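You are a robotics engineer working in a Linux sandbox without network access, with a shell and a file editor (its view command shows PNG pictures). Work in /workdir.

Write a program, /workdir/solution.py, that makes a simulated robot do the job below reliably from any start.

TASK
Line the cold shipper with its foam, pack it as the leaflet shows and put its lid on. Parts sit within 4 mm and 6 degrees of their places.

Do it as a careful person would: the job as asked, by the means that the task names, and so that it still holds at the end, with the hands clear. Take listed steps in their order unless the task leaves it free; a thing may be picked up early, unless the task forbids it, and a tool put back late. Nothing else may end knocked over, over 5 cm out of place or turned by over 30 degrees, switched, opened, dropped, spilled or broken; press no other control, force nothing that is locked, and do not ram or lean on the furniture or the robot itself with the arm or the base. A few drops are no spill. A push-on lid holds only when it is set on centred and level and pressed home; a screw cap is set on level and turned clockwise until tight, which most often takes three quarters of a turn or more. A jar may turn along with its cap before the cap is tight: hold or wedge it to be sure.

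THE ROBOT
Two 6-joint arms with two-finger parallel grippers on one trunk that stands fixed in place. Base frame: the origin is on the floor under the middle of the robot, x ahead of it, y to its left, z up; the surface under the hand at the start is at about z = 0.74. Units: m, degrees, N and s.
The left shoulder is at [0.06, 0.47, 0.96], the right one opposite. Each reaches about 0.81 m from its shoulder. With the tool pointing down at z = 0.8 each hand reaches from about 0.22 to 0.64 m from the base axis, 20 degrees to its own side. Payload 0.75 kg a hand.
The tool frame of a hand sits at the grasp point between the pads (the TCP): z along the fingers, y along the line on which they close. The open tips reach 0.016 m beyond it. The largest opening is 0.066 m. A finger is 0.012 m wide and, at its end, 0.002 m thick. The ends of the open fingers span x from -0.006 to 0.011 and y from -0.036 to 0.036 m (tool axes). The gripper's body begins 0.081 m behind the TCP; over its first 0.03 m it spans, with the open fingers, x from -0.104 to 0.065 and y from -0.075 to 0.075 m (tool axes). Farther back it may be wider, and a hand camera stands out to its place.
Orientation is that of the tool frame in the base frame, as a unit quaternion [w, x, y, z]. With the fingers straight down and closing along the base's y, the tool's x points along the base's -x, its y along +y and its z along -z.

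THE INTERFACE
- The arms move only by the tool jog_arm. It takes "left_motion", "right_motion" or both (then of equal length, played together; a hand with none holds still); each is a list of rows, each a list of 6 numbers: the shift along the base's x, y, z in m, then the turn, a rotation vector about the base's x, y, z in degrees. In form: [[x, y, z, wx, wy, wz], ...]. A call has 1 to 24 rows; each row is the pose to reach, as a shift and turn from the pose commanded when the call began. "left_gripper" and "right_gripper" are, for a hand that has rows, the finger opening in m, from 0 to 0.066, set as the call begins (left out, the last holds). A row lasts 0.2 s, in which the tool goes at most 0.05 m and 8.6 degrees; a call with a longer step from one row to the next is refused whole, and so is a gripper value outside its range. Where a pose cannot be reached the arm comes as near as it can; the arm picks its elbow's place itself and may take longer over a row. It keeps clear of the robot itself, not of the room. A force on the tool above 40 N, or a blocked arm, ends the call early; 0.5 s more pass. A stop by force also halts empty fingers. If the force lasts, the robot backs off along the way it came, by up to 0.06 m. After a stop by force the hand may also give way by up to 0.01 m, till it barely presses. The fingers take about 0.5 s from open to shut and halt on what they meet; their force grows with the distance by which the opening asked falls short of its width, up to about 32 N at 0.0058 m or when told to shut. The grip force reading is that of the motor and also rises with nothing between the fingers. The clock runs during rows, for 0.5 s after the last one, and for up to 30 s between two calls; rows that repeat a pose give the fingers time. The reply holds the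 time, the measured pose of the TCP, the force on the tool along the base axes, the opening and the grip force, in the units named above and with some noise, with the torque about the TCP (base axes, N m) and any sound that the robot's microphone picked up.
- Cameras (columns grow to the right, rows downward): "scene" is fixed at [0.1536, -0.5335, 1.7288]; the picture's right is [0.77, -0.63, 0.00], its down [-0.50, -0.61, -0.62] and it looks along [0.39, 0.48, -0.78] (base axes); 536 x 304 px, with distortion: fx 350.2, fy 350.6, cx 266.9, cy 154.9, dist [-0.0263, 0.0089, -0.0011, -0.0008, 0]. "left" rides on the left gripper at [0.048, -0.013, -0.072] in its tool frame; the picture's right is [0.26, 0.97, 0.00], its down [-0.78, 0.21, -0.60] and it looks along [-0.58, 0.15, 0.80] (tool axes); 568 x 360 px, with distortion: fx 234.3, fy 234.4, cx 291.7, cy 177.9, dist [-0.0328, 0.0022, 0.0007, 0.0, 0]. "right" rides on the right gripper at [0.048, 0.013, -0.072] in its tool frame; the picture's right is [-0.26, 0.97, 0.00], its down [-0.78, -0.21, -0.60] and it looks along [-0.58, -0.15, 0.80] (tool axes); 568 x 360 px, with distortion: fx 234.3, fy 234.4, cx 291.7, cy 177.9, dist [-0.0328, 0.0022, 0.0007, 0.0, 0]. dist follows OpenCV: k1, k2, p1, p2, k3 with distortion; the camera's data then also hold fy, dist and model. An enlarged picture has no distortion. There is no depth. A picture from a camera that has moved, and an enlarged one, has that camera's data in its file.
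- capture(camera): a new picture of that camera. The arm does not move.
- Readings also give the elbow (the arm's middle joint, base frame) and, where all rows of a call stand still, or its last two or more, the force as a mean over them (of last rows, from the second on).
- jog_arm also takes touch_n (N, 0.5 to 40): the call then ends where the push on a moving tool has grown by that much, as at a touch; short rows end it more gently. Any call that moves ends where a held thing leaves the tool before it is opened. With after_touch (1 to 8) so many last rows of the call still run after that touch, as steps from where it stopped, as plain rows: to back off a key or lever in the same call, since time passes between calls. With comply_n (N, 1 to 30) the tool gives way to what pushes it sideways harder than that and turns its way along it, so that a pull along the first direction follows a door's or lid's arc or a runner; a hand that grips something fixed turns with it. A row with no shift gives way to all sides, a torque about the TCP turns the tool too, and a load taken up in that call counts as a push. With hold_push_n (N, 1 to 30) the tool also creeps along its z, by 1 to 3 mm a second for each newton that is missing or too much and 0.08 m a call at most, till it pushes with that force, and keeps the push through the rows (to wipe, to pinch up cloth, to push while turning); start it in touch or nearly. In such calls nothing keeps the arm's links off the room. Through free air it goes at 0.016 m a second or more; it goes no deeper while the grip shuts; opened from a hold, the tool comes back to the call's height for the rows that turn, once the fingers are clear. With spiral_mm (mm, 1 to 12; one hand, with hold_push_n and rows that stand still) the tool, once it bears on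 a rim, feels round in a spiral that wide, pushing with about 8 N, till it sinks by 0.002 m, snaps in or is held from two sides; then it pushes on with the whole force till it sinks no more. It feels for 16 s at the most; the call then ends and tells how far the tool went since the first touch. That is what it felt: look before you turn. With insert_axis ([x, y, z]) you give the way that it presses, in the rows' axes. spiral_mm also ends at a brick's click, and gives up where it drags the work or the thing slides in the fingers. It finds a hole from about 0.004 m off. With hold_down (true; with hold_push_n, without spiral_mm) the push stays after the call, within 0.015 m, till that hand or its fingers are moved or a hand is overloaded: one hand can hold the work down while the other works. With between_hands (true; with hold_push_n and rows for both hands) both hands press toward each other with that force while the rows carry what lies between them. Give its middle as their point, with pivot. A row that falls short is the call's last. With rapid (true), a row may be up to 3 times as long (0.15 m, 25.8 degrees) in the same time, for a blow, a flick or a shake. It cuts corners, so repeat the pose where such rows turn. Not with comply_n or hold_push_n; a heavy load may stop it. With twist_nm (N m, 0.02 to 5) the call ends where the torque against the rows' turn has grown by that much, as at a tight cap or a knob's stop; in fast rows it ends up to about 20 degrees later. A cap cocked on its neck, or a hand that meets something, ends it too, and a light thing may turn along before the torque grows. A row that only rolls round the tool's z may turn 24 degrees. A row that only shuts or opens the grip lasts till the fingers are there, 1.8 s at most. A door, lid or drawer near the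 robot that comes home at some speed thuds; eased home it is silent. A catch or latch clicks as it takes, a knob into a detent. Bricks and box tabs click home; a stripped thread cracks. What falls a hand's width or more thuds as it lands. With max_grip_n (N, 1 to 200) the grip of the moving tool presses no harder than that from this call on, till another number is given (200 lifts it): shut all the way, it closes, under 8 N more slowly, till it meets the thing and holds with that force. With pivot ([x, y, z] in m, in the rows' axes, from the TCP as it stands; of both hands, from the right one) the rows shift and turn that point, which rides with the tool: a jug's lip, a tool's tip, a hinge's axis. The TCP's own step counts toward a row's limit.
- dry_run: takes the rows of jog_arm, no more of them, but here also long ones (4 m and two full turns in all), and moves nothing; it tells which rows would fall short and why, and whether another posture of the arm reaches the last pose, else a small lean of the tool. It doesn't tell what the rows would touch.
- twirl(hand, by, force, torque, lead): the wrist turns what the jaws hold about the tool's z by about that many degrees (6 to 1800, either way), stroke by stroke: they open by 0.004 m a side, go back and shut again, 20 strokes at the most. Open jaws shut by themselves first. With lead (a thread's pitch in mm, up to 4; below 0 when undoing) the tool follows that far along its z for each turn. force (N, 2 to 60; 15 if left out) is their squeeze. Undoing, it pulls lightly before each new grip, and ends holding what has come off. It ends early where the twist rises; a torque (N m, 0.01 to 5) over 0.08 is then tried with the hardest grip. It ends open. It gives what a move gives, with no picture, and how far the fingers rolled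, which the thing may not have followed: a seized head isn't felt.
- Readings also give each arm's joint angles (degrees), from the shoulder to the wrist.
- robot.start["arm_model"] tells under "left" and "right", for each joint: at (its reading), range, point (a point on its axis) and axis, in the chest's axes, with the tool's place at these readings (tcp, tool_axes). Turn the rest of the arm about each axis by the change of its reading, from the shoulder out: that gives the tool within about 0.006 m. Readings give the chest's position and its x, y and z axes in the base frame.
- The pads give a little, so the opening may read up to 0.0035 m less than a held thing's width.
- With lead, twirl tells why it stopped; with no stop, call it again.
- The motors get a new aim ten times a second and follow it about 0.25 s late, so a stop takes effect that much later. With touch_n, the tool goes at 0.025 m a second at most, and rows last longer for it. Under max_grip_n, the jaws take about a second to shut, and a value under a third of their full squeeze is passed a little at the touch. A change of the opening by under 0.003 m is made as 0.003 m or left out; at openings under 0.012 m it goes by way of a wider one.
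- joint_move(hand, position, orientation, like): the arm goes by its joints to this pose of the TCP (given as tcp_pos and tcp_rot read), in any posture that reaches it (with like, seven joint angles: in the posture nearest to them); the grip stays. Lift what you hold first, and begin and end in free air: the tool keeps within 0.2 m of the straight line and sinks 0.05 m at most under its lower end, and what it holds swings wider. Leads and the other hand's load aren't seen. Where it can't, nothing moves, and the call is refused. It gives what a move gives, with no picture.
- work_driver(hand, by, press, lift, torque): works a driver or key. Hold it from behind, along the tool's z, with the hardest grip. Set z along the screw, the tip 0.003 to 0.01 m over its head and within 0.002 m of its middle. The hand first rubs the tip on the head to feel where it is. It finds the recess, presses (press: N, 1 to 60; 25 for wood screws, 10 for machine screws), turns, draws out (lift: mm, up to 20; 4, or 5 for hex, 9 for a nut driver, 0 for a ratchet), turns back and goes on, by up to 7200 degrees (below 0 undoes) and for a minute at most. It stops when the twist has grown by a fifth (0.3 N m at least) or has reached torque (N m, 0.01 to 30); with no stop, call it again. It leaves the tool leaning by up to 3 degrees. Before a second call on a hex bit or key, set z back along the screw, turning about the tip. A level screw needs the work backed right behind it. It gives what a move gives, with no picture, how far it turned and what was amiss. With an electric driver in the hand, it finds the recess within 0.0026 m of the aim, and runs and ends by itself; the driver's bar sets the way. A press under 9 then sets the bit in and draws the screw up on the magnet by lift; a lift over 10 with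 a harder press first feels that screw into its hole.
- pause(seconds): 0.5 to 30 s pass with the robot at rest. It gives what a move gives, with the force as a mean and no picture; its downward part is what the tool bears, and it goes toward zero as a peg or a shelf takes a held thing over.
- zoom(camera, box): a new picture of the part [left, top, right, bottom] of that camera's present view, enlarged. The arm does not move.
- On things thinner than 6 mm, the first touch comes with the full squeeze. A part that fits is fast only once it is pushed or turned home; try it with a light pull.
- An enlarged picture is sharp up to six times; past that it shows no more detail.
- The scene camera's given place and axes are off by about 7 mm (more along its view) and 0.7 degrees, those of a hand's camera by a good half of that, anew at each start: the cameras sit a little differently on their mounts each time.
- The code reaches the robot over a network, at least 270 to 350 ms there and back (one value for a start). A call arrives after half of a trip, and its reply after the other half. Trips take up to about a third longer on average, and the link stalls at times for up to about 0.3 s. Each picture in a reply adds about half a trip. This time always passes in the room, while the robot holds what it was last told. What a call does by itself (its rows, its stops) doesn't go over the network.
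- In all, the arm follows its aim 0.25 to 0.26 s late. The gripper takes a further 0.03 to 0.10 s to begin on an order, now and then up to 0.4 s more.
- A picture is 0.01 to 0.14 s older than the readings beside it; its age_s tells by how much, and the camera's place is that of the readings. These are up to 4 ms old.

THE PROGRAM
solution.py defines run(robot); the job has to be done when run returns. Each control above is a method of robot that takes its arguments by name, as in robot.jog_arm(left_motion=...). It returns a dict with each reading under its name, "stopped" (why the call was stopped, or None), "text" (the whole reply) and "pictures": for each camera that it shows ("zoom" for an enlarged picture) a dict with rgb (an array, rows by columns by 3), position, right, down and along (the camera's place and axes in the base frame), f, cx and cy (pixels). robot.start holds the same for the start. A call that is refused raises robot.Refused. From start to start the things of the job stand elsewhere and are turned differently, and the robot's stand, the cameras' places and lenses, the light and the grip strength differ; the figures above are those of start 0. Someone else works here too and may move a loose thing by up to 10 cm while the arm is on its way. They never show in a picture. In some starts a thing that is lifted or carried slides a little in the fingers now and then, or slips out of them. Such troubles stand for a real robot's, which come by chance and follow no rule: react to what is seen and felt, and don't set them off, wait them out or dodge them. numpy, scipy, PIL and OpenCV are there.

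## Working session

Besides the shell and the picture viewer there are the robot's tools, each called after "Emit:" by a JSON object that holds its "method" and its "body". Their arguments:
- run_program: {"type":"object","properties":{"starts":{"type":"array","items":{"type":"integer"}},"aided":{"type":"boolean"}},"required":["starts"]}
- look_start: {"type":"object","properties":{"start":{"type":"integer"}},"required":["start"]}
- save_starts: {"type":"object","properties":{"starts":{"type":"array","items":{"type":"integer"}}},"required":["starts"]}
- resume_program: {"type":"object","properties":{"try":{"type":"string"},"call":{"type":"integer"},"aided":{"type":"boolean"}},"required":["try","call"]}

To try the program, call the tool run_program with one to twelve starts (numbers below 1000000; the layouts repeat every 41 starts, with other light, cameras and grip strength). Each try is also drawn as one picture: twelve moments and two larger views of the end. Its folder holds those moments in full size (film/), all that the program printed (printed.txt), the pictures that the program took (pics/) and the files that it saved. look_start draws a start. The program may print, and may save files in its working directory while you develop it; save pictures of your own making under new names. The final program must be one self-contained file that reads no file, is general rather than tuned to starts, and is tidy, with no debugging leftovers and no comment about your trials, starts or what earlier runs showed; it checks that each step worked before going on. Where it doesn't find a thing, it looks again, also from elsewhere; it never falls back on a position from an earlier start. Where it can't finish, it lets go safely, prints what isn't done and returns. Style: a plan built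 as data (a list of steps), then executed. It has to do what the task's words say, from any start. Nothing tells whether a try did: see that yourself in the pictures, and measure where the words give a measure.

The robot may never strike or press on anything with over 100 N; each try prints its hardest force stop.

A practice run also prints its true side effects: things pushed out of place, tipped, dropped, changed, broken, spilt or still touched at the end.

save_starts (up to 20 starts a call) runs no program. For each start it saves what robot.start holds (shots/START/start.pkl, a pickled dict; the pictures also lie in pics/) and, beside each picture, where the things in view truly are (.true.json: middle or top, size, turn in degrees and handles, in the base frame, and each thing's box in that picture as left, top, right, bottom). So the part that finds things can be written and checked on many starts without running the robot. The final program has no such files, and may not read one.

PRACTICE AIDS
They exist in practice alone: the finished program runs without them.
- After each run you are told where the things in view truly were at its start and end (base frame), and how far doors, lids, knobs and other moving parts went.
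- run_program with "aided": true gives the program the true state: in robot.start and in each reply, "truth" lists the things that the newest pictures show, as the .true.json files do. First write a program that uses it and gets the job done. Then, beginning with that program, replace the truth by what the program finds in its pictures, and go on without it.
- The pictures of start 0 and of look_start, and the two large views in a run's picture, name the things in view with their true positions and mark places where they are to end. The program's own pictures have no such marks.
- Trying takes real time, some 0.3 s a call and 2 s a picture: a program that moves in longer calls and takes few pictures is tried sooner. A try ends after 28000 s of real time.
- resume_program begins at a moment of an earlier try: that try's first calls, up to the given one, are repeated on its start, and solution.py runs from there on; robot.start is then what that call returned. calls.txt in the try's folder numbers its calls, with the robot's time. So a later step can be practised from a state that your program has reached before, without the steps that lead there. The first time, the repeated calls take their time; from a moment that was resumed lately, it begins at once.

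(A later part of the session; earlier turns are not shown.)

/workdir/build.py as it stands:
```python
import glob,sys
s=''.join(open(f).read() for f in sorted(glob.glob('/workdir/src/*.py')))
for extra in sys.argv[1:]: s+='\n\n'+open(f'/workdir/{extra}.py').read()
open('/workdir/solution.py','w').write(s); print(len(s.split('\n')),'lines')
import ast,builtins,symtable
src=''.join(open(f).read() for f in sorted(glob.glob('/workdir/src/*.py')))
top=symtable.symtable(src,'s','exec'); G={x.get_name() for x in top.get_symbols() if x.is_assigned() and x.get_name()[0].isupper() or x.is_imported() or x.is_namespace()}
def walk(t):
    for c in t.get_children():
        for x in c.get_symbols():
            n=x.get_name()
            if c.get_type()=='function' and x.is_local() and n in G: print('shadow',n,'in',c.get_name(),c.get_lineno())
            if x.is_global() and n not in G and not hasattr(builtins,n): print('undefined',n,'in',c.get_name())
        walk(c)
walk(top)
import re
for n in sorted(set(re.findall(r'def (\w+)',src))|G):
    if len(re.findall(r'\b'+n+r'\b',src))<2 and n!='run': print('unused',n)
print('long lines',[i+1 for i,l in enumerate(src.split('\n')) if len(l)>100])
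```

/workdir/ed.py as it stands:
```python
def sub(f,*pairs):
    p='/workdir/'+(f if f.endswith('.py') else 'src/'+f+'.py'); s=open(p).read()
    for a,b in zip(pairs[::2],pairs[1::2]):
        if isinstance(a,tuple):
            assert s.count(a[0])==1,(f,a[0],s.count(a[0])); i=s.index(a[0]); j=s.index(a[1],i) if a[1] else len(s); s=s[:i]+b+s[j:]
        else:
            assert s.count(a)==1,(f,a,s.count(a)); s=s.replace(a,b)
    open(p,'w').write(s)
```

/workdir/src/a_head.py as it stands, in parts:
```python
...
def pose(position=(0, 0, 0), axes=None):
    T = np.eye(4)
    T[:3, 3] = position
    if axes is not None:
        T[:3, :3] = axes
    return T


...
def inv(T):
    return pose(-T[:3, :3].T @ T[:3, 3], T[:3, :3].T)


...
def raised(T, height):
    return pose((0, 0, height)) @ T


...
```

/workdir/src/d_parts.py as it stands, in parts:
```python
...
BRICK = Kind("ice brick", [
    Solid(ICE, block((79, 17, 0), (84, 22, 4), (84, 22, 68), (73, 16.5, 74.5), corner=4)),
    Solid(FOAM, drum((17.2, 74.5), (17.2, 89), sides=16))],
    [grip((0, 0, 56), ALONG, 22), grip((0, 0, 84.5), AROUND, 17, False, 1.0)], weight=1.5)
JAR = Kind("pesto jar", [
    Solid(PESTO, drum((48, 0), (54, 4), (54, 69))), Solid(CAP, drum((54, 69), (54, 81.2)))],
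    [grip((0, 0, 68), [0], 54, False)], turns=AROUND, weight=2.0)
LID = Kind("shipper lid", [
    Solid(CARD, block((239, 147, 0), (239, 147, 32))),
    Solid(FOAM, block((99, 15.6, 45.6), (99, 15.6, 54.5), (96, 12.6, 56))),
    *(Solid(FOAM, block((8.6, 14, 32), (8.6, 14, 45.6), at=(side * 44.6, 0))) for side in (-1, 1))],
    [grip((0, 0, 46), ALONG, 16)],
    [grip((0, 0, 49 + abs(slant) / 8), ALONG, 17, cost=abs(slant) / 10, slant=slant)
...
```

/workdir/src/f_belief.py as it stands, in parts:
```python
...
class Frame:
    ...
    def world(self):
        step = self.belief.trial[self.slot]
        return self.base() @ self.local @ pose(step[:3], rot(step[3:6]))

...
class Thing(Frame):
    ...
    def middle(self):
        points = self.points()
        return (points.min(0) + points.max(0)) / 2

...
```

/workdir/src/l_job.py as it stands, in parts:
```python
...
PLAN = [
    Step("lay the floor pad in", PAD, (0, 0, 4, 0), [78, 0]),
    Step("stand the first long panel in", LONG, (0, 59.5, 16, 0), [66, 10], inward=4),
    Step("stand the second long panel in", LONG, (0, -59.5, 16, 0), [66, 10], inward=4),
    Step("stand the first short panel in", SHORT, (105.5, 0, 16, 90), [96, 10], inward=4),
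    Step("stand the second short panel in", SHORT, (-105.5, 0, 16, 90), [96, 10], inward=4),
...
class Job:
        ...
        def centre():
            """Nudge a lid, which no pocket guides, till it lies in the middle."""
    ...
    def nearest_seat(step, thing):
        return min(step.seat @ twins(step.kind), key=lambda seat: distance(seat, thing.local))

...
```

View /workdir/m.png

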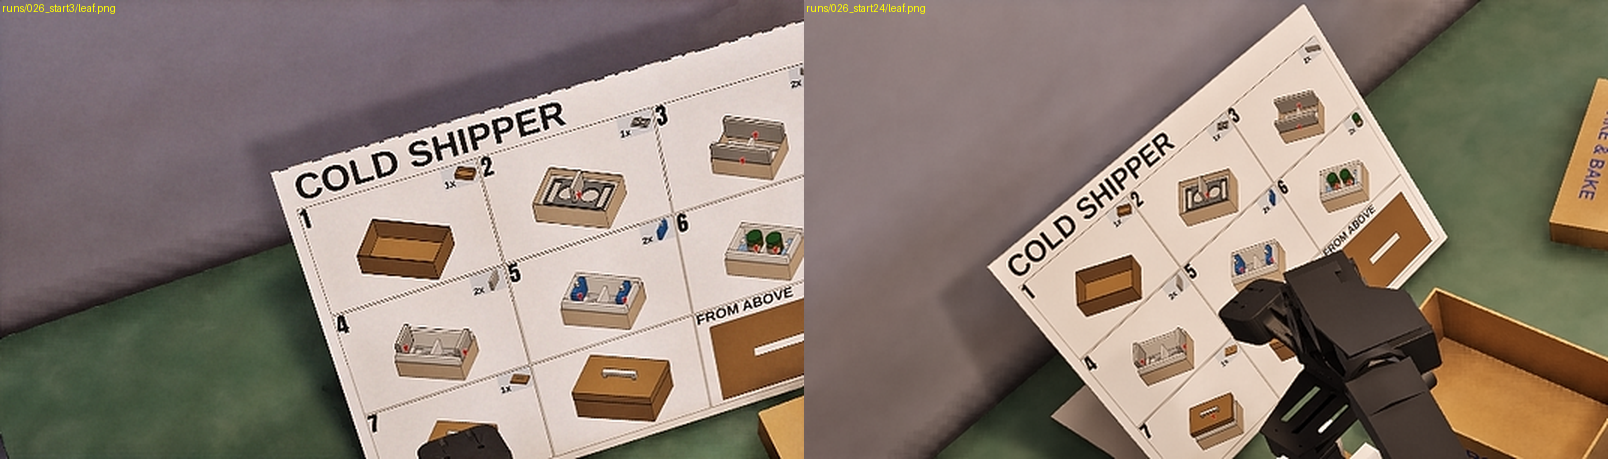

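```bash
cd /workdir && python3 - <<'E'
from ed import sub
sub('l_job',
'''        pad = self.done[PLAN[0]] if step.kind in (BRICK, JAR) else None
''','',
'''            frame = pad.world() @ inv(self.nearest_seat(PLAN[0], pad)) if pad else shipper.world()
            return raised(frame @ pose(gate) @ seat @ inv(thing.local), height)
''','''            return raised(shipper.world() @ pose(gate) @ seat @ inv(thing.local), height)
''',
'''"""Nudge a lid, which no pocket guides, till it lies in the middle."""''','''"""Nudge the load within its play till it sits in the middle."""''',
'''        if step.kind is LID:
            centre()
''','''        if step.kind in (BRICK, JAR, LID):
            centre()
''')
E
python3 build.py dev; cat src/c_shapes.py src/e_picture.py src/f_belief.py
```

```text
2084 lines
long lines []

# ---------------------------------------------------------------- shapes

BENCH, CARD, FOAM, TRAY, ICE, CAP, PESTO, ROBOT, UNKNOWN = range(9)


def block(*rings, at=(0, 0), corner=0):
    """Corners of stacked rectangles, each (length, width, height above the foot) in mm."""
    arc = np.linspace(0, np.pi / 2, 4 if corner else 1)
    return MM * np.array([
        (at[0] + sx * (length / 2 - corner + corner * np.cos(a)),
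         at[1] + sy * (width / 2 - corner + corner * np.sin(a)), z)
        for length, width, z in rings for sx in (-1, 1) for sy in (-1, 1) for a in arc])


def drum(*rings, at=(0, 0), sides=24):
    """Points on stacked circles, each (diameter, height above the foot) in mm."""
    return MM * np.array([
        (at[0] + diameter / 2 * np.cos(a), at[1] + diameter / 2 * np.sin(a), z)
        for diameter, z in rings for a in np.arange(sides) * 2 * np.pi / sides])


class Convex:
    """Planes and edges of the hull of some points."""

    def __init__(self, points):
        hull, self.points = ConvexHull(points), points
        _, first = np.unique(np.round(hull.equations, 5) + 0.0, axis=0, return_index=True)
        self.planes = hull.equations[first]
        normals, ends, faces = hull.equations[:, :3], [], []
        for i, neighbours in enumerate(hull.neighbors):
            for k, j in enumerate(neighbours):
                if i < j and normals[i] @ normals[j] < 0.9999:
                    ends.append(points[np.delete(hull.simplices[i], k)])
                    faces.append(normals[[i, j]])
        self.ends, self.faces = np.array(ends), np.array(faces)
        self.sharp = np.sum(self.faces[:, 0] * self.faces[:, 1], 1) < np.cos(36 * DEG)

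    def cross(self, eye, rays):
        """Where rays enter and leave, and through which planes."""
        speed = rays @ self.planes[:, :3].T
        speed[np.abs(speed) < 1e-12] = 1e-12
        t = -(self.planes[:, :3] @ eye + self.planes[:, 3]) / speed
        entering, leaving = np.where(speed < 0, t, -np.inf), np.where(speed > 0, t, np.inf)
        return entering.max(1), leaving.min(1), entering.argmax(1), leaving.argmin(1)

    def gap(self, points):
        return np.max(points @ self.planes[:, :3].T + self.planes[:, 3], -1)

    def edges(self, eye, hollow=False):
        facing = np.einsum("ijk,ik->ij", self.faces, eye - self.ends[:, 0]) > 0
        outline = facing[:, 0] != facing[:, 1]
        return self.ends[self.sharp if hollow else outline | self.sharp & facing[:, 0]]


class Solid:
    """A convex piece of one material, less some convex hollows."""

    def __init__(self, material, points, hollows=(), exact=True):
        self.material, self.points, self.exact = material, points, exact
        self.body = Convex(points)
        self.hollows = [Convex(hollow) for hollow in hollows]
        self.centre = (points.min(0) + points.max(0)) / 2
        self.radius = np.linalg.norm(points - self.centre, axis=1).max()

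    def hit(self, eye, rays):
        """How far along the rays this solid is met, and the surface normals there."""
        t, out, face, _ = self.body.cross(eye, rays)
        normal = self.body.planes[face, :3]
        for hollow in self.hollows:
            first, last, _, face = hollow.cross(eye, rays)
            inside = (first < t + 1e-7) & (last > t)
            t = np.where(inside, last, t)
            normal[inside] = -hollow.planes[face[inside], :3]
        return np.where((t > 0) & (t < out - 1e-7), t, np.inf), normal

    def gap(self, points):
        """Roughly how far points lie outside this solid."""
        return np.max([self.body.gap(points), *(-h.gap(points) for h in self.hollows)], 0)

    def edges(self, eye):
        return np.concatenate([self.body.edges(eye), *(h.edges(eye, True) for h in self.hollows)])


# ---------------------------------------------------------------- pictures

# Mean and spread of log(red/green), log(blue/green) and log(brightness), and how well such a
# colour suits each material. Greys are shared: shaded foam looks like the robot.
COLOURS = [
    ((-0.08, -0.24, 4.9), (0.07, 0.07, 0.4), {BENCH: 1}),
    ((-0.18, -0.28, 4.4), (0.10, 0.09, 0.45), {BENCH: 1}),
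    ((0.28, -0.45, 5.3), (0.08, 0.14, 0.3), {CARD: 1}),
    ((0.45, -0.62, 4.6), (0.12, 0.20, 0.5), {CARD: 1}),
    ((0.26, -0.26, 4.8), (0.06, 0.08, 0.3), {CARD: 1, FOAM: 0.3, TRAY: 0.3}),
    ((0.07, -0.05, 5.3), (0.05, 0.06, 0.3), {FOAM: 1, TRAY: 1, PESTO: 0.4}),
    ((-0.10, 0.14, 5.2), (0.06, 0.07, 0.3), {FOAM: 1, TRAY: 1, ICE: 0.4}),
    ((0.14, -0.09, 4.7), (0.05, 0.06, 0.3), {FOAM: 0.9, TRAY: 1, CARD: 0.3, ROBOT: 0.2}),
    ((0.11, -0.05, 3.7), (0.09, 0.09, 0.4), {ROBOT: 1, TRAY: 0.7, FOAM: 0.45}),
    ((-0.85, 0.42, 5.1), (0.30, 0.15, 0.5), {ICE: 1}),
    ((-0.40, 0.20, 5.4), (0.17, 0.08, 0.3), {ICE: 1}),
    ((-0.65, -0.75, 4.7), (0.18, 0.18, 0.45), {CAP: 1}),
    ((-0.37, -0.52, 5.0), (0.10, 0.11, 0.4), {CAP: 1}),
    ((0.00, -1.15, 4.3), (0.10, 0.40, 0.5), {PESTO: 1}),
]
ALBEDO = np.array([0.3, 0.5, 0.9, 0.45, 0.4, 0.3, 0.15, 0.05, 0.3])


class Picture:
    """A picture, the frame of its camera, and how likely each pixel shows each material."""

    def __init__(self, data, camera):
        self.camera = camera
        self.f = np.array([data["f"], data.get("fy", data["f"])])
        self.centre = np.array([data["cx"], data["cy"]])
        self.dist = data.get("dist", np.zeros(5))
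        self.rgb = cv2.GaussianBlur(np.asarray(data["rgb"], np.float32), (0, 0), 0.6)
        self.size = np.array(self.rgb.shape[1::-1])
        self.chance = self.classify()

    def features(self):
        red, green, blue = cv2.split(np.log(self.rgb + 10))
        return np.dstack([red - green, blue - green, np.maximum(np.maximum(red, green), blue)])

    def classify(self):
        features = self.features()
        density, suits = [], np.zeros((len(COLOURS), UNKNOWN + 1), np.float32)
        for row, (mean, width, materials) in zip(suits, COLOURS):
            off = (features - np.float32(mean)) / np.float32(width)
            far = np.einsum("ijk,ijk->ij", off, off)
            density.append((1 + far / 8) ** -5.5 / np.float32(np.prod(width) ** 0.5))
            row[list(materials)] = list(materials.values())
        density = np.dstack(density)
        return density @ suits / (density.sum(2, keepdims=True) + np.float32(1e-4))

    def pixels(self, plane):
        """Pixel places of points given on the plane at unit depth."""
        k1, k2, p1, p2, k3 = self.dist
        x, y = plane[..., 0], plane[..., 1]
        r2 = np.minimum(x * x + y * y, 4)
        gain = 1 + r2 * (k1 + r2 * (k2 + r2 * k3))
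        bent = np.stack([x * gain + 2 * p1 * x * y + p2 * (r2 + 2 * x * x),
                         y * gain + 2 * p2 * x * y + p1 * (r2 + 2 * y * y)], -1)
        return bent * self.f + self.centre

    def project(self, points):
        local = apply(inv(self.camera.world()), points)
        return self.pixels(np.clip(local[..., :2] / np.maximum(local[..., 2:], 1e-4), -9, 9))

    def contains(self, pixels, margin=1):
        return np.all((pixels >= margin) & (pixels <= self.size - 1 - margin), -1)

    def colours(self, pixels):
        return cv2.remap(self.rgb, pixels.astype(np.float32), None, cv2.INTER_LINEAR,
                         borderMode=cv2.BORDER_REPLICATE)

    def chances(self, pixels, material, strictness=2):
        index = np.clip(np.rint(pixels), 0, self.size - 1).astype(int)
        return self.chance[index[..., 1], index[..., 0], material] ** strictness



# ---------------------------------------------------------------- where everything is

def spread(shift, turn, squash=0.0):
    """Standard deviations of a frame's pose, from millimetres and degrees."""
    return np.r_[np.ones(3) * shift * MM, np.ones(3) * turn * DEG, squash]


def on_bench(shift, turn):
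    return spread((shift, shift, 0), (0, 0, turn))


def adjoint(T):
    """Maps a small motion in T's own axes to a twist in the base frame."""
    R = T[:3, :3]
    return np.block([[R, np.cross(T[:3, 3], R.T).T], [np.zeros((3, 3)), R]])


class Frame:
    """Something with an uncertain pose that rides on another frame, or on none."""

    def __init__(self, belief, name, local, doubt, parent=None, solids=(), soft_axis=1):
        self.belief, self.name, self.local, self.parent = belief, name, local, parent
        self.solids, self.soft_axis, self.squash = list(solids), soft_axis, 0.0
        self.slot = belief.extend(doubt)
        belief.frames.append(self)
        self.number = len(belief.frames)

    def base(self):
        return self.parent.world() if self.parent else np.eye(4)

    def base_twists(self):
        return self.parent.twists() if self.parent else np.zeros((6, len(self.belief.trial)))

    def world(self):
        step = self.belief.trial[self.slot]
        return self.base() @ self.local @ pose(step[:3], rot(step[3:6]))

    def shape(self):
        """The pose together with the squash that foam takes in a grip."""
        scale = np.ones(4)
        scale[self.soft_axis] += self.squash + self.belief.trial[self.slot][6]
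        return self.world() * scale

    def twists(self):
        """How each number of the belief's state moves this frame."""
        G = self.base_twists()
        G[:, self.slot][:, :6] += adjoint(self.world())
        return G

    def absorb(self, trial):
        step = trial[self.slot]
        self.local = self.local @ pose(step[:3], rot(step[3:6]))
        self.squash = round(np.clip(self.squash + step[6], -0.7, 0), 4)

    def blur(self, doubt, about=np.eye(4)):
        """Add doubt, along and about the axes of a pose that is given in this frame."""
        root = np.diag(doubt)
        root[:6] = adjoint(about) @ root[:6]
        self.belief.cov[self.slot, self.slot] += root @ root.T

    def forget(self, keep):
        self.belief.cov[self.slot] *= keep
        self.belief.cov[:, self.slot] *= keep

    def put(self, local, doubt, parent=None, about=np.eye(4)):
        self.local, self.parent, self.squash = local, parent, 0.0
        self.forget(0)
        self.blur(doubt, about)


class Thing(Frame):
    """A thing of the job. It has no solids for as long as its whereabouts are unknown."""

    def __init__(self, belief, name, kind):
        super().__init__(belief, name, np.eye(4), spread(0, 0), soft_axis=kind.soft_axis or 0)
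        self.kind, self.lost = kind, False

    def family(self):
        """This thing and all that sits in it."""
        return [self] + [member for frame in self.belief.frames if frame.parent is self
                         for member in frame.family()]

    def show(self, known=True):
        for member in self.family():
            member.solids = member.kind.solids if known else []

    def lose(self):
        self.put(self.world(), spread(0, 0))
        self.show(False)
        self.lost = True

    def points(self):
        return np.concatenate([apply(m.world(), m.kind.points) for m in self.family()])

    def middle(self):
        points = self.points()
        return (points.min(0) + points.max(0)) / 2

    def level(self):
        """A level pose at the middle of this thing, in its own frame."""
        return inv(self.world()) @ pose(self.middle())

    def radius(self):
        return np.linalg.norm(self.points() - self.middle(), axis=1).max()


class Tool(Frame):
    """The true pose of a hand: the arm stands a little askew and its joints are offset."""

    WOBBLE = spread(0.9, 0.3)

    def __init__(self, belief, arm):
        stand = Frame(belief, arm.hand + " stand", pose(arm.shoulder), spread(3, (0.9, 0.6, 0)))
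        super().__init__(belief, arm.hand + " hand", np.eye(4), self.WOBBLE, stand, GRIPPER)
        self.arm, self.q, self.offsets = arm, arm.q, np.zeros(6)
        self.offset_slot = belief.extend(np.array([1.2, 1.5, 1.5, 2.5, 2.5, 2.5]) * DEG)
        self.posture = self.links = None

    def chain(self):
        q = self.q + self.offsets + self.belief.trial[self.offset_slot]
        if not np.array_equal(q, self.posture):
            self.posture, self.links = q, self.arm.chain(q)
        return self.links

    def stand(self):
        return self.parent.world() @ pose(-self.arm.shoulder)

    def base(self):
        return self.stand() @ self.chain()[0]

    def base_twists(self):
        _, points, axes = self.chain()
        G = self.parent.twists()
        G[:, self.offset_slot] = adjoint(self.stand()) @ np.c_[np.cross(points, axes), axes].T
        return G

    def balls(self, q=None):
        """Centres of balls that together stand for the arm, as it is or at other readings."""
        T, points, _ = self.chain() if q is None else self.arm.chain(q + self.offsets)
        knots = np.array([points[1] - (0, 0, 0.1), *points[[1, 2, 4]], apply(T, (0, 0, -0.13))])
        return np.linspace(knots[:-1], knots[1:], 7).reshape(-1, 3)

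    def sweep(self, q):
        """Points that the arm and its hand pass on the way to other readings."""
        return np.concatenate([np.r_[self.balls(via), [self.at(via)[:3, 3]]]
                               for via in np.linspace(self.q, q, 4)])

    def absorb(self, trial):
        super().absorb(trial)
        self.offsets += trial[self.offset_slot]

    def follow(self):
        """Take over the arm's new reading; what was learnt locally fades with the way."""
        keep = np.exp(-np.linalg.norm(self.arm.q - self.q) / (60 * DEG))
        self.q = self.arm.q
        self.local = moved(np.eye(4), keep * between(np.eye(4), self.local))
        self.forget(keep)
        self.blur(self.WOBBLE * np.sqrt(1 - keep ** 2))

    def at(self, q):
        return self.stand() @ self.arm.fk(q + self.offsets) @ self.local

    def solve(self, T, near=None):
        """The joint readings at which the hand is truly at T, or None."""
        near = None if near is None else near + self.offsets
        true = self.arm.ik(inv(self.stand()) @ T @ inv(self.local), near)
        if true is None or not self.arm.allows(true - self.offsets):
            return None
        return true - self.offsets


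class Belief:
    """A Kalman filter over the poses of things, hands and cameras."""

    def __init__(self):
        self.frames, self.cov, self.trial = [], np.zeros((0, 0)), np.zeros(0)

    def extend(self, doubt):
        old = len(self.trial)
        self.cov = np.pad(self.cov, (0, len(doubt)))
        self.cov[old:, old:] = np.diag(np.square(doubt))
        self.trial = np.zeros(len(self.cov))
        return slice(old, len(self.cov))

    def commit(self, cov):
        for frame in self.frames:
            frame.absorb(self.trial)
        self.cov, self.trial = cov, np.zeros(len(cov))

    def cast(self, eye, rays, frames=None):
        """Distance, material, surface normal and owner of what each ray meets first.

        The owner is a frame's number counted from 1, 0 for the room and -1 for a rough shape."""
        depth = np.where(rays[:, 2] < -1e-6, (TABLE - eye[2]) / np.minimum(rays[:, 2], -1e-6), 99)
        material = np.where(depth < 99, BENCH, UNKNOWN)
        normal, owner = np.tile([0.0, 0, 1], (len(rays), 1)), np.zeros(len(rays), int)
        length = np.linalg.norm(rays, axis=1)
        for frame in self.frames if frames is None else frames:
            if not frame.solids:
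                continue
            back = np.linalg.inv(frame.shape())
            local_eye, local_rays = apply(back, eye), rays @ back[:3, :3].T
            directions = unit(local_rays)
            for solid in frame.solids:
                to = solid.centre - local_eye
                near = np.flatnonzero(to @ to - (directions @ to) ** 2 < solid.radius ** 2)
                if len(near):
                    t, facing = solid.hit(local_eye, local_rays[near])
                    first = t < depth[near]
                    met = near[first]
                    depth[met], owner[met] = t[first], frame.number if solid.exact else -1
                    material[met], normal[met] = solid.material, unit(facing[first] @ back[:3, :3])
            if isinstance(frame, Tool):
                to = frame.balls() - eye
                along = rays @ to.T / length[:, None]
                through = (np.sum(to * to, 1) - along ** 2 < ARM_RADIUS ** 2) & (along > ARM_RADIUS)
                t = np.where(through, along, np.inf).min(1) / length
                met = t < depth
                depth[met], material[met], owner[met] = t[met], ROBOT, -1
        return depth, material, normal, owner
```

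```bash
cd /workdir && cat src/g_track.py src/h_search.py
```

```text
# ---------------------------------------------------------------- fitting shapes to edges

class Outline:
    """Points on the edges of some frames that a picture should show."""

    def __init__(self, belief, frames, picture):
        self.picture = picture
        camera = picture.camera.world()
        eye, R, f = camera[:3, 3], camera[:3, :3], picture.f[0]
        points, along, owner = self.sample(frames, eye, f)
        local, along = (points - eye) @ R, along @ R
        depth = np.maximum(local[:, 2], 1e-3)
        plane = local[:, :2] / depth[:, None]
        tangent = along[:, :2] - plane * along[:, 2:]
        seen = (depth > 0.02) & picture.contains(picture.pixels(np.clip(plane, -9, 9)), 4)
        seen = np.flatnonzero(seen & (np.linalg.norm(tangent, axis=1) > 0.15))
        across = unit(tangent) @ [[0, 1], [-1, 0]]

        steps = np.array([-2.2, -0.2, 0, 0.2, 2.2])[:, None, None] / f
        rays = np.insert((plane[seen] + steps * across[seen]).reshape(-1, 2), 2, 1, axis=1)
        reach, material, normal, met = (
            a.reshape(5, len(seen), *a.shape[1:]) for a in belief.cast(eye, rays @ R.T))
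        clear = (np.maximum(reach[1], reach[3]) > depth[seen] - 1.5 * MM) & (met.min(0) >= 0)
        clear &= (reach[2] > depth[seen] - 0.5 * MM) | (met[2] == 0)
        clear &= (material[0] == material[1]) & (material[3] == material[4])
        bold = material[1] != material[3]
        alone = np.minimum(np.sum(normal[0] * normal[1], 1), np.sum(normal[3] * normal[4], 1)) > 0.9
        fold = (np.sum(normal[1] * normal[3], 1) < 0.6) | (np.abs(reach[1] - reach[3]) > 0.02)
        chosen = clear & (bold | alone & fold & (material[1] != ROBOT))
        keep = seen[chosen]

        self.points, self.owner = points[keep], owner[keep]
        self.plane, self.across, self.bold = plane[keep], across[keep], bold[chosen]
        self.scale = f / depth[keep]
        self.sides = material[[1, 3]][:, chosen]
        self.behind = reach[[1, 3]][:, chosen] > depth[keep] + 4 * MM
        light = np.log(ALBEDO[material] * (1.6 + normal[..., 2]))
        self.brighter = (light[3] - light[1])[chosen]

        pull = np.c_[self.across, -np.sum(self.across * self.plane, 1)] @ R.T * self.scale[:, None]
        wrench = np.c_[pull, np.cross(self.points, pull)]
        self.pull = pull
        self.jacobian = -wrench @ picture.camera.twists()
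        for k, frame in enumerate(frames):
            mine = self.owner == k
            self.jacobian[mine] += wrench[mine] @ frame.twists()
            own = apply(np.linalg.inv(frame.shape()), self.points[mine])[:, frame.soft_axis]
            self.jacobian[mine, frame.slot.stop - 1] += own * (
                pull[mine] @ frame.world()[:3, frame.soft_axis])

    @staticmethod
    def sample(frames, eye, f):
        """Points every few pixels along the edges, their directions and their frames."""
        ends, owner = [], []
        for k, frame in enumerate(frames):
            shape = frame.shape()
            local_eye = apply(np.linalg.inv(shape), eye)
            for solid in frame.solids:
                if solid.exact:
                    ends.append(apply(shape, solid.edges(local_eye)))
                    owner += [k] * len(ends[-1])
        ends = np.concatenate(ends)
        away = np.linalg.norm(ends - eye, axis=2)
        span = f * np.linalg.norm(np.diff(unit(ends - eye), axis=1)[:, 0], axis=1)
        counts = (span / np.clip(span.sum() / 500, 2.5, 8) + 0.6).astype(int)
        edge = np.repeat(np.arange(len(ends)), counts)
        share = (np.arange(len(edge)) - (np.cumsum(counts) - counts)[edge] + 0.5) / counts[edge]
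        share = share * away[edge, 0] / (share * away[edge, 0] + (1 - share) * away[edge, 1])
        way = ends[edge, 1] - ends[edge, 0]
        return ends[edge, 0] + share[:, None] * way, unit(way), np.array(owner)[edge]

    def evidence(self, reach):
        """How much like its edge each step across looks, and where exactly that edge lies."""
        picture, steps = self.picture, np.arange(-reach - 3, reach + 4)
        across = self.across[:, None] / picture.f[0]
        line = self.plane[:, None] + steps[:, None] * across
        lines = [picture.pixels(line + k * across @ [[0, 1], [-1, 0]]) for k in (-1.5, 0, 1.5)]
        colour = np.mean([picture.colours(pixels) for pixels in lines], 0)
        change = (colour[:, 2:] - colour[:, :-2]) / 2
        slope = np.linalg.norm(change, axis=2)
        before, here, after = slope[:, 1:-3], slope[:, 2:-2], slope[:, 3:-1]
        place = steps[3:-3] + np.clip(
            0.5 * (after - before) / np.maximum(2 * here - before - after, 1e-6), -0.5, 0.5)
        level = 2.5 + 0.025 * colour[:, 3:-3].mean(2)
        score = (here >= before) * (here > after) * here ** 2 / (here ** 2 + level ** 2)
        score *= 0.75 + 0.25 * np.minimum(here / (6 * level), 1)

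        parts = [slice(0, -6), slice(6, None)], [slice(1, -5), slice(5, -1)]
        chance = [np.mean([picture.chances(pixels, side[:, None], 1) for pixels in lines], 0)
                  for side in self.sides]
        for k in (0, 1):
            fits = np.maximum(*(chance[k][:, part[k]] for part in parts))
            other = np.minimum(*(chance[1 - k][:, part[k]] for part in parts))
            vague = np.isin(self.sides[k], (BENCH, UNKNOWN, PESTO)) | self.behind[k] & self.bold
            fits = np.maximum(fits, vague[:, None] * 0.7 * (1 - other))
            score *= 0.08 + 0.92 * np.minimum(1.6 * fits, 1)
        grey = np.isin(self.sides, (FOAM, TRAY)).all(0) | ~self.bold
        wrong = change[:, 2:-2].sum(2) * self.brighter[:, None] < 0
        score[wrong & (grey & (np.abs(self.brighter) > 0.25))[:, None]] *= 0.3
        return score * picture.contains(lines[1][:, 3:-3]), place


def align(A, origin, score, place, weight, guesses, widths):
    """Slide each guess to the edges near it, ever more narrowly; return the best one."""
    reach, rows = score.shape[1] // 2, np.arange(len(A))
    for width in widths:
        bell = np.exp(-0.5 * (np.arange(-int(3 * width) - 1, int(3 * width) + 2) / width) ** 2)
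        mass = ndimage.convolve1d(score, bell, axis=1, mode="constant")
        sharp = ndimage.convolve1d(score ** 2, bell, axis=1, mode="constant")
        aim = ndimage.convolve1d(score ** 2 * place, bell, axis=1, mode="constant") / (sharp + 1e-9)
        mass[:, [0, -1]] = 0
        worth = np.log(0.15 + np.minimum(mass, 1))

        def cells(guesses):
            return np.clip(np.rint(guesses @ A.T - origin) + reach, 0, 2 * reach).astype(int)

        def best(guesses, count):
            merit = 2 * worth[rows, cells(guesses)] @ weight - 0.5 * np.sum(guesses ** 2, 1)
            return guesses[np.argsort(-merit)[:count]]

        guesses = best(guesses, 40)
        for _ in range(4):
            cell = cells(guesses)
            trust = weight * mass[rows, cell] / (mass[rows, cell] + 0.25) * 4 / max(width, 1)
            information = (trust[:, None] * A.T) @ A + np.eye(A.shape[1])
            pull = (trust * (aim[rows, cell] + origin)) @ A
            guesses = np.linalg.solve(information, pull[..., None])[..., 0]
    return best(guesses, 1)[0]


class Fit:
    """The best match of some frames' edges to pictures, within what the belief allows."""

    def __init__(self, belief, frames, pictures, within=0.025):
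        self.belief, self.frames, self.unseen = belief, frames, []
        self.quality = self.support = self.surprise = self.weakest = 0.0
        values, vectors = np.linalg.eigh(belief.cov)
        self.root = vectors * np.sqrt(np.maximum(values, 0))
        for turn in range(7):
            self.outlines = [Outline(belief, frames, picture) for picture in pictures]
            self.outlines = [o for o in self.outlines if len(o.points) >= 8]
            if not self.outlines:
                self.quality = self.support = 0.0
                break
            if self.improve(0 if turn else within) < (0.7 if turn else 0.3):
                break
        self.trial, belief.trial = belief.trial, np.zeros(len(belief.trial))

    def gather(self, name):
        return np.concatenate([getattr(outline, name) for outline in self.outlines])

    def improve(self, within):
        """One round of matching; returns how far it moved the edges, in pixels."""
        H, scale = self.gather("jacobian"), self.gather("scale")
        U, sizes, Vt = np.linalg.svd(H @ self.root, full_matrices=False)
        rank = max(1, int(np.sum(sizes > 0.02)))
        A, self.basis = U[:, :rank] * sizes[:rank], self.root @ Vt[:rank].T
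        origin = H @ self.belief.trial
        step = np.minimum(1, max(2, within * np.median(scale)) * np.sqrt(len(A)) / sizes[:rank])
        doubt = np.percentile(np.linalg.norm(A * step, axis=1), 90)
        reach = int(np.clip(3 * doubt + 5, 7, 90 if within else 12))
        score, place = (np.concatenate(a) for a in zip(*(o.evidence(reach) for o in self.outlines)))
        share = np.concatenate([np.where(o.bold, 1, 0.5) * min(0.5, 50 / len(o.bold))
                                for o in self.outlines])

        guess = np.linalg.lstsq(A, origin, rcond=None)[0][None]
        count = int(np.clip(60 * doubt ** 2, 200, 4000)) if within else 60
        others = guess + step * np.random.default_rng(0).normal(size=(count, rank))
        widths = [w for w in (12, 6, 3) if w <= reach / 4] + [1.6, 0.9]
        found = align(A, origin, score, place, share, np.r_[guess, others], widths)

        noise = 0.45 ** 2 + (0.3 * MM * scale) ** 2
        for _ in range(4):
            miss = place - (A @ found - origin)[:, None]
            match = score * np.exp(-0.5 * miss ** 2 / (0.8 + 2 * noise[:, None]))
            self.match = match.max(1)
            aim = place[np.arange(len(A)), match.argmax(1)]
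            trust = share * self.match / (self.match + 0.2) / noise
            self.information = (trust * A.T) @ A + np.eye(rank)
            found = np.linalg.solve(self.information, (trust * (aim + origin)) @ A)
        self.belief.trial = self.basis @ found

        weight, hits = np.where(self.gather("bold"), 1, 0.3), np.minimum(self.match / 0.5, 1)
        lacking = np.bincount(self.gather("owner"), weight * (0.4 - hits), len(self.frames))
        self.unseen = [frame for frame, lack in zip(self.frames, lacking) if lack > 3]
        share, matched = share * weight, share * weight * hits
        self.support, self.surprise = matched.sum(), np.linalg.norm(found)
        self.quality = self.support / share.sum() - 0.03 * max(self.surprise - 5, 0)
        facing = (unit(self.gather("pull")[:, :2]) @ [np.cos(AROUND), np.sin(AROUND)]) ** 4
        self.weakest = np.min((matched @ facing + 0.5) / (share @ facing + 0.5))
        return np.percentile(np.abs(A @ found - origin), 90)

    def good(self, quality=0.55):
        """Most edges were found, and so were the edges of every direction."""
        return self.quality > quality and self.weakest > quality - 0.2 and self.support > 6

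    def accept(self):
        gain = np.eye(len(self.information)) - np.linalg.inv(self.information)
        self.belief.trial = self.trial
        self.belief.commit(self.belief.cov - self.basis @ gain @ self.basis.T)



# ---------------------------------------------------------------- searching by colour

def sketch(thing, eye, among=None, count=28):
    """Points on a thing and just beside it, their materials, and weights of opposite signs."""
    to = thing.middle() - eye
    steps = np.linspace(-1.1, 1.1, count) * thing.radius()
    rays = to + grid(steps, steps) @ np.linalg.svd(to[None])[2][1:]
    depth, material, _, owner = thing.belief.cast(eye, rays, among)
    inside = np.isin(owner, [member.number for member in thing.family()])
    away, nearest = ndimage.distance_transform_edt(~inside.reshape(count, count), None, True, True)
    nearest = np.ravel_multi_index(nearest, (count, count), "clip").ravel()
    beside = (owner == 0) & (away.ravel() < 2.1)
    points, material = eye + depth[nearest, None] * rays, material[nearest]
    share = inside / np.sqrt(np.bincount(material, inside)[material] + 1)
    weight = share / max(share.sum(), 1e-9) - 0.7 * beside / max(beside.sum(), 20)
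    used = inside | beside
    return points[used], material[used], weight[used]


def likeness(thing, picture):
    """How well the colours of a picture bear out a thing where it is believed to be."""
    points, material, weight = sketch(thing, picture.camera.world()[:3, 3])
    pixels = picture.project(points)
    weight = weight * picture.contains(pixels)
    return picture.chances(pixels, material) @ weight / max(weight[weight > 0].sum(), 1e-9)


def likely_poses(thing, picture, region, rest, heading, count=12):
    """The bench poses in a region at which a picture best shows the colours of a thing."""
    eye = picture.camera.world()[:3, 3]
    cell = 0.3 * (eye[2] - TABLE)
    steps = np.arange(-cell / 2, cell / 2, thing.radius() / 11)
    shifts = grid(steps, steps, [0])
    period = 2 * np.pi / len(thing.kind.turns) if rest[2, 2] > 0.9 else 2 * np.pi
    yaws = heading + np.arange(-period / 2, period / 2 - DEG, 15 * DEG)
    thing.local = rest
    height = TABLE + thing.middle()[2]
    materials = list({solid.material for member in thing.family() for solid in member.solids})
    found = [np.zeros((0, 4))]
    for x, y in grid(*(np.arange(low, high, cell) + cell / 2 for low, high in region)):
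        anchors = picture.project(np.r_[[(0, 0, 0)], shifts] + (x, y, height))
        around = anchors[1:, None, None] + grid([-3, 0, 3], [-3, 0, 3])[:, None]
        seen = picture.chances(around, materials).max((1, 2)) > 0.6
        seen &= picture.contains(anchors[1:])
        for yaw in yaws if seen.any() else ():
            thing.local = flat(x, y, yaw) @ rest
            points, material, weight = sketch(thing, eye, thing.family())
            pixels = picture.project(points) + (anchors[1:][seen] - anchors[0])[:, None]
            chances = np.where(picture.contains(pixels), picture.chances(pixels, material), 0.3)
            found.append(np.c_[chances @ weight, shifts[seen] + (x, y, yaw)])
    found, poses = np.concatenate(found), []
    while len(poses) < count and len(found := found[found[:, 0] > 0.25]):
        _, x, y, yaw = found[found[:, 0].argmax()]
        poses.append(flat(x, y, yaw) @ rest)
        found = found[(np.hypot(*(found[:, 1:3] - (x, y)).T) > 0.3 * thing.radius())
                      | (np.abs(wrap(found[:, 3] - yaw, period)) > 20 * DEG)]
    return poses


class Bench:
    """Where the bench top is, and where other things than those of the job stand on it."""

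    CELL = 0.008
    AXES = np.arange(0.1, 1.0, CELL), np.arange(-0.72, 0.72, CELL)

    def __init__(self):
        self.cells = grid(*self.AXES, [TABLE])
        self.bare, self.covered = np.zeros([2] + [len(axis) for axis in self.AXES])

    def add(self, picture, all_known):
        eye, pixels = picture.camera.world()[:3, 3], picture.project(self.cells)
        seen = np.flatnonzero(picture.contains(pixels))
        seen = seen[picture.camera.belief.cast(eye, self.cells[seen] - eye)[3] == 0]
        bare, dark = (picture.chances(pixels[seen], material) for material in (BENCH, ROBOT))
        self.bare.flat[seen] = np.maximum(self.bare.flat[seen], bare)
        self.covered.flat[seen] += all_known * (1 - bare - dark)

    def index(self, points):
        return (points[..., :2] - self.cells[0, :2]) / self.CELL

    def hull(self, points):
        corners = cv2.convexHull(np.rint(16 * self.index(points)[:, ::-1]).astype(np.int32))
        return cv2.fillConvexPoly(np.zeros(self.bare.shape, np.uint8), corners, 1, shift=4) > 0

    def distance(self, mask, points):
        """How far points lie outside the cells of a mask; below zero inside it."""
        signed = ndimage.distance_transform_edt(~mask) - ndimage.distance_transform_edt(mask)
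        signed = self.CELL * (signed - np.sign(signed) / 2)
        return ndimage.map_coordinates(signed, np.moveaxis(self.index(points), -1, 0), order=1,
                                       mode="nearest")

    def margins(self, points, things):
        """How far points are from the bench's edge, from the things, and from anything else."""
        bare = ndimage.binary_opening(self.bare > 0.6, iterations=2)
        labels, _ = ndimage.label(bare)
        bare &= np.bincount(labels.ravel())[labels] > 100
        taken = np.any([self.hull(thing.points()) for thing in things], 0)
        top = self.hull(self.cells[(bare | taken).ravel()])
        clutter = top & (self.covered > 0.6) & (self.bare < 0.2)
        clutter = ndimage.binary_opening(clutter, iterations=2)
        clutter[0] = True
        return [self.distance(mask, points) for mask in (~top, taken, clutter)]
```

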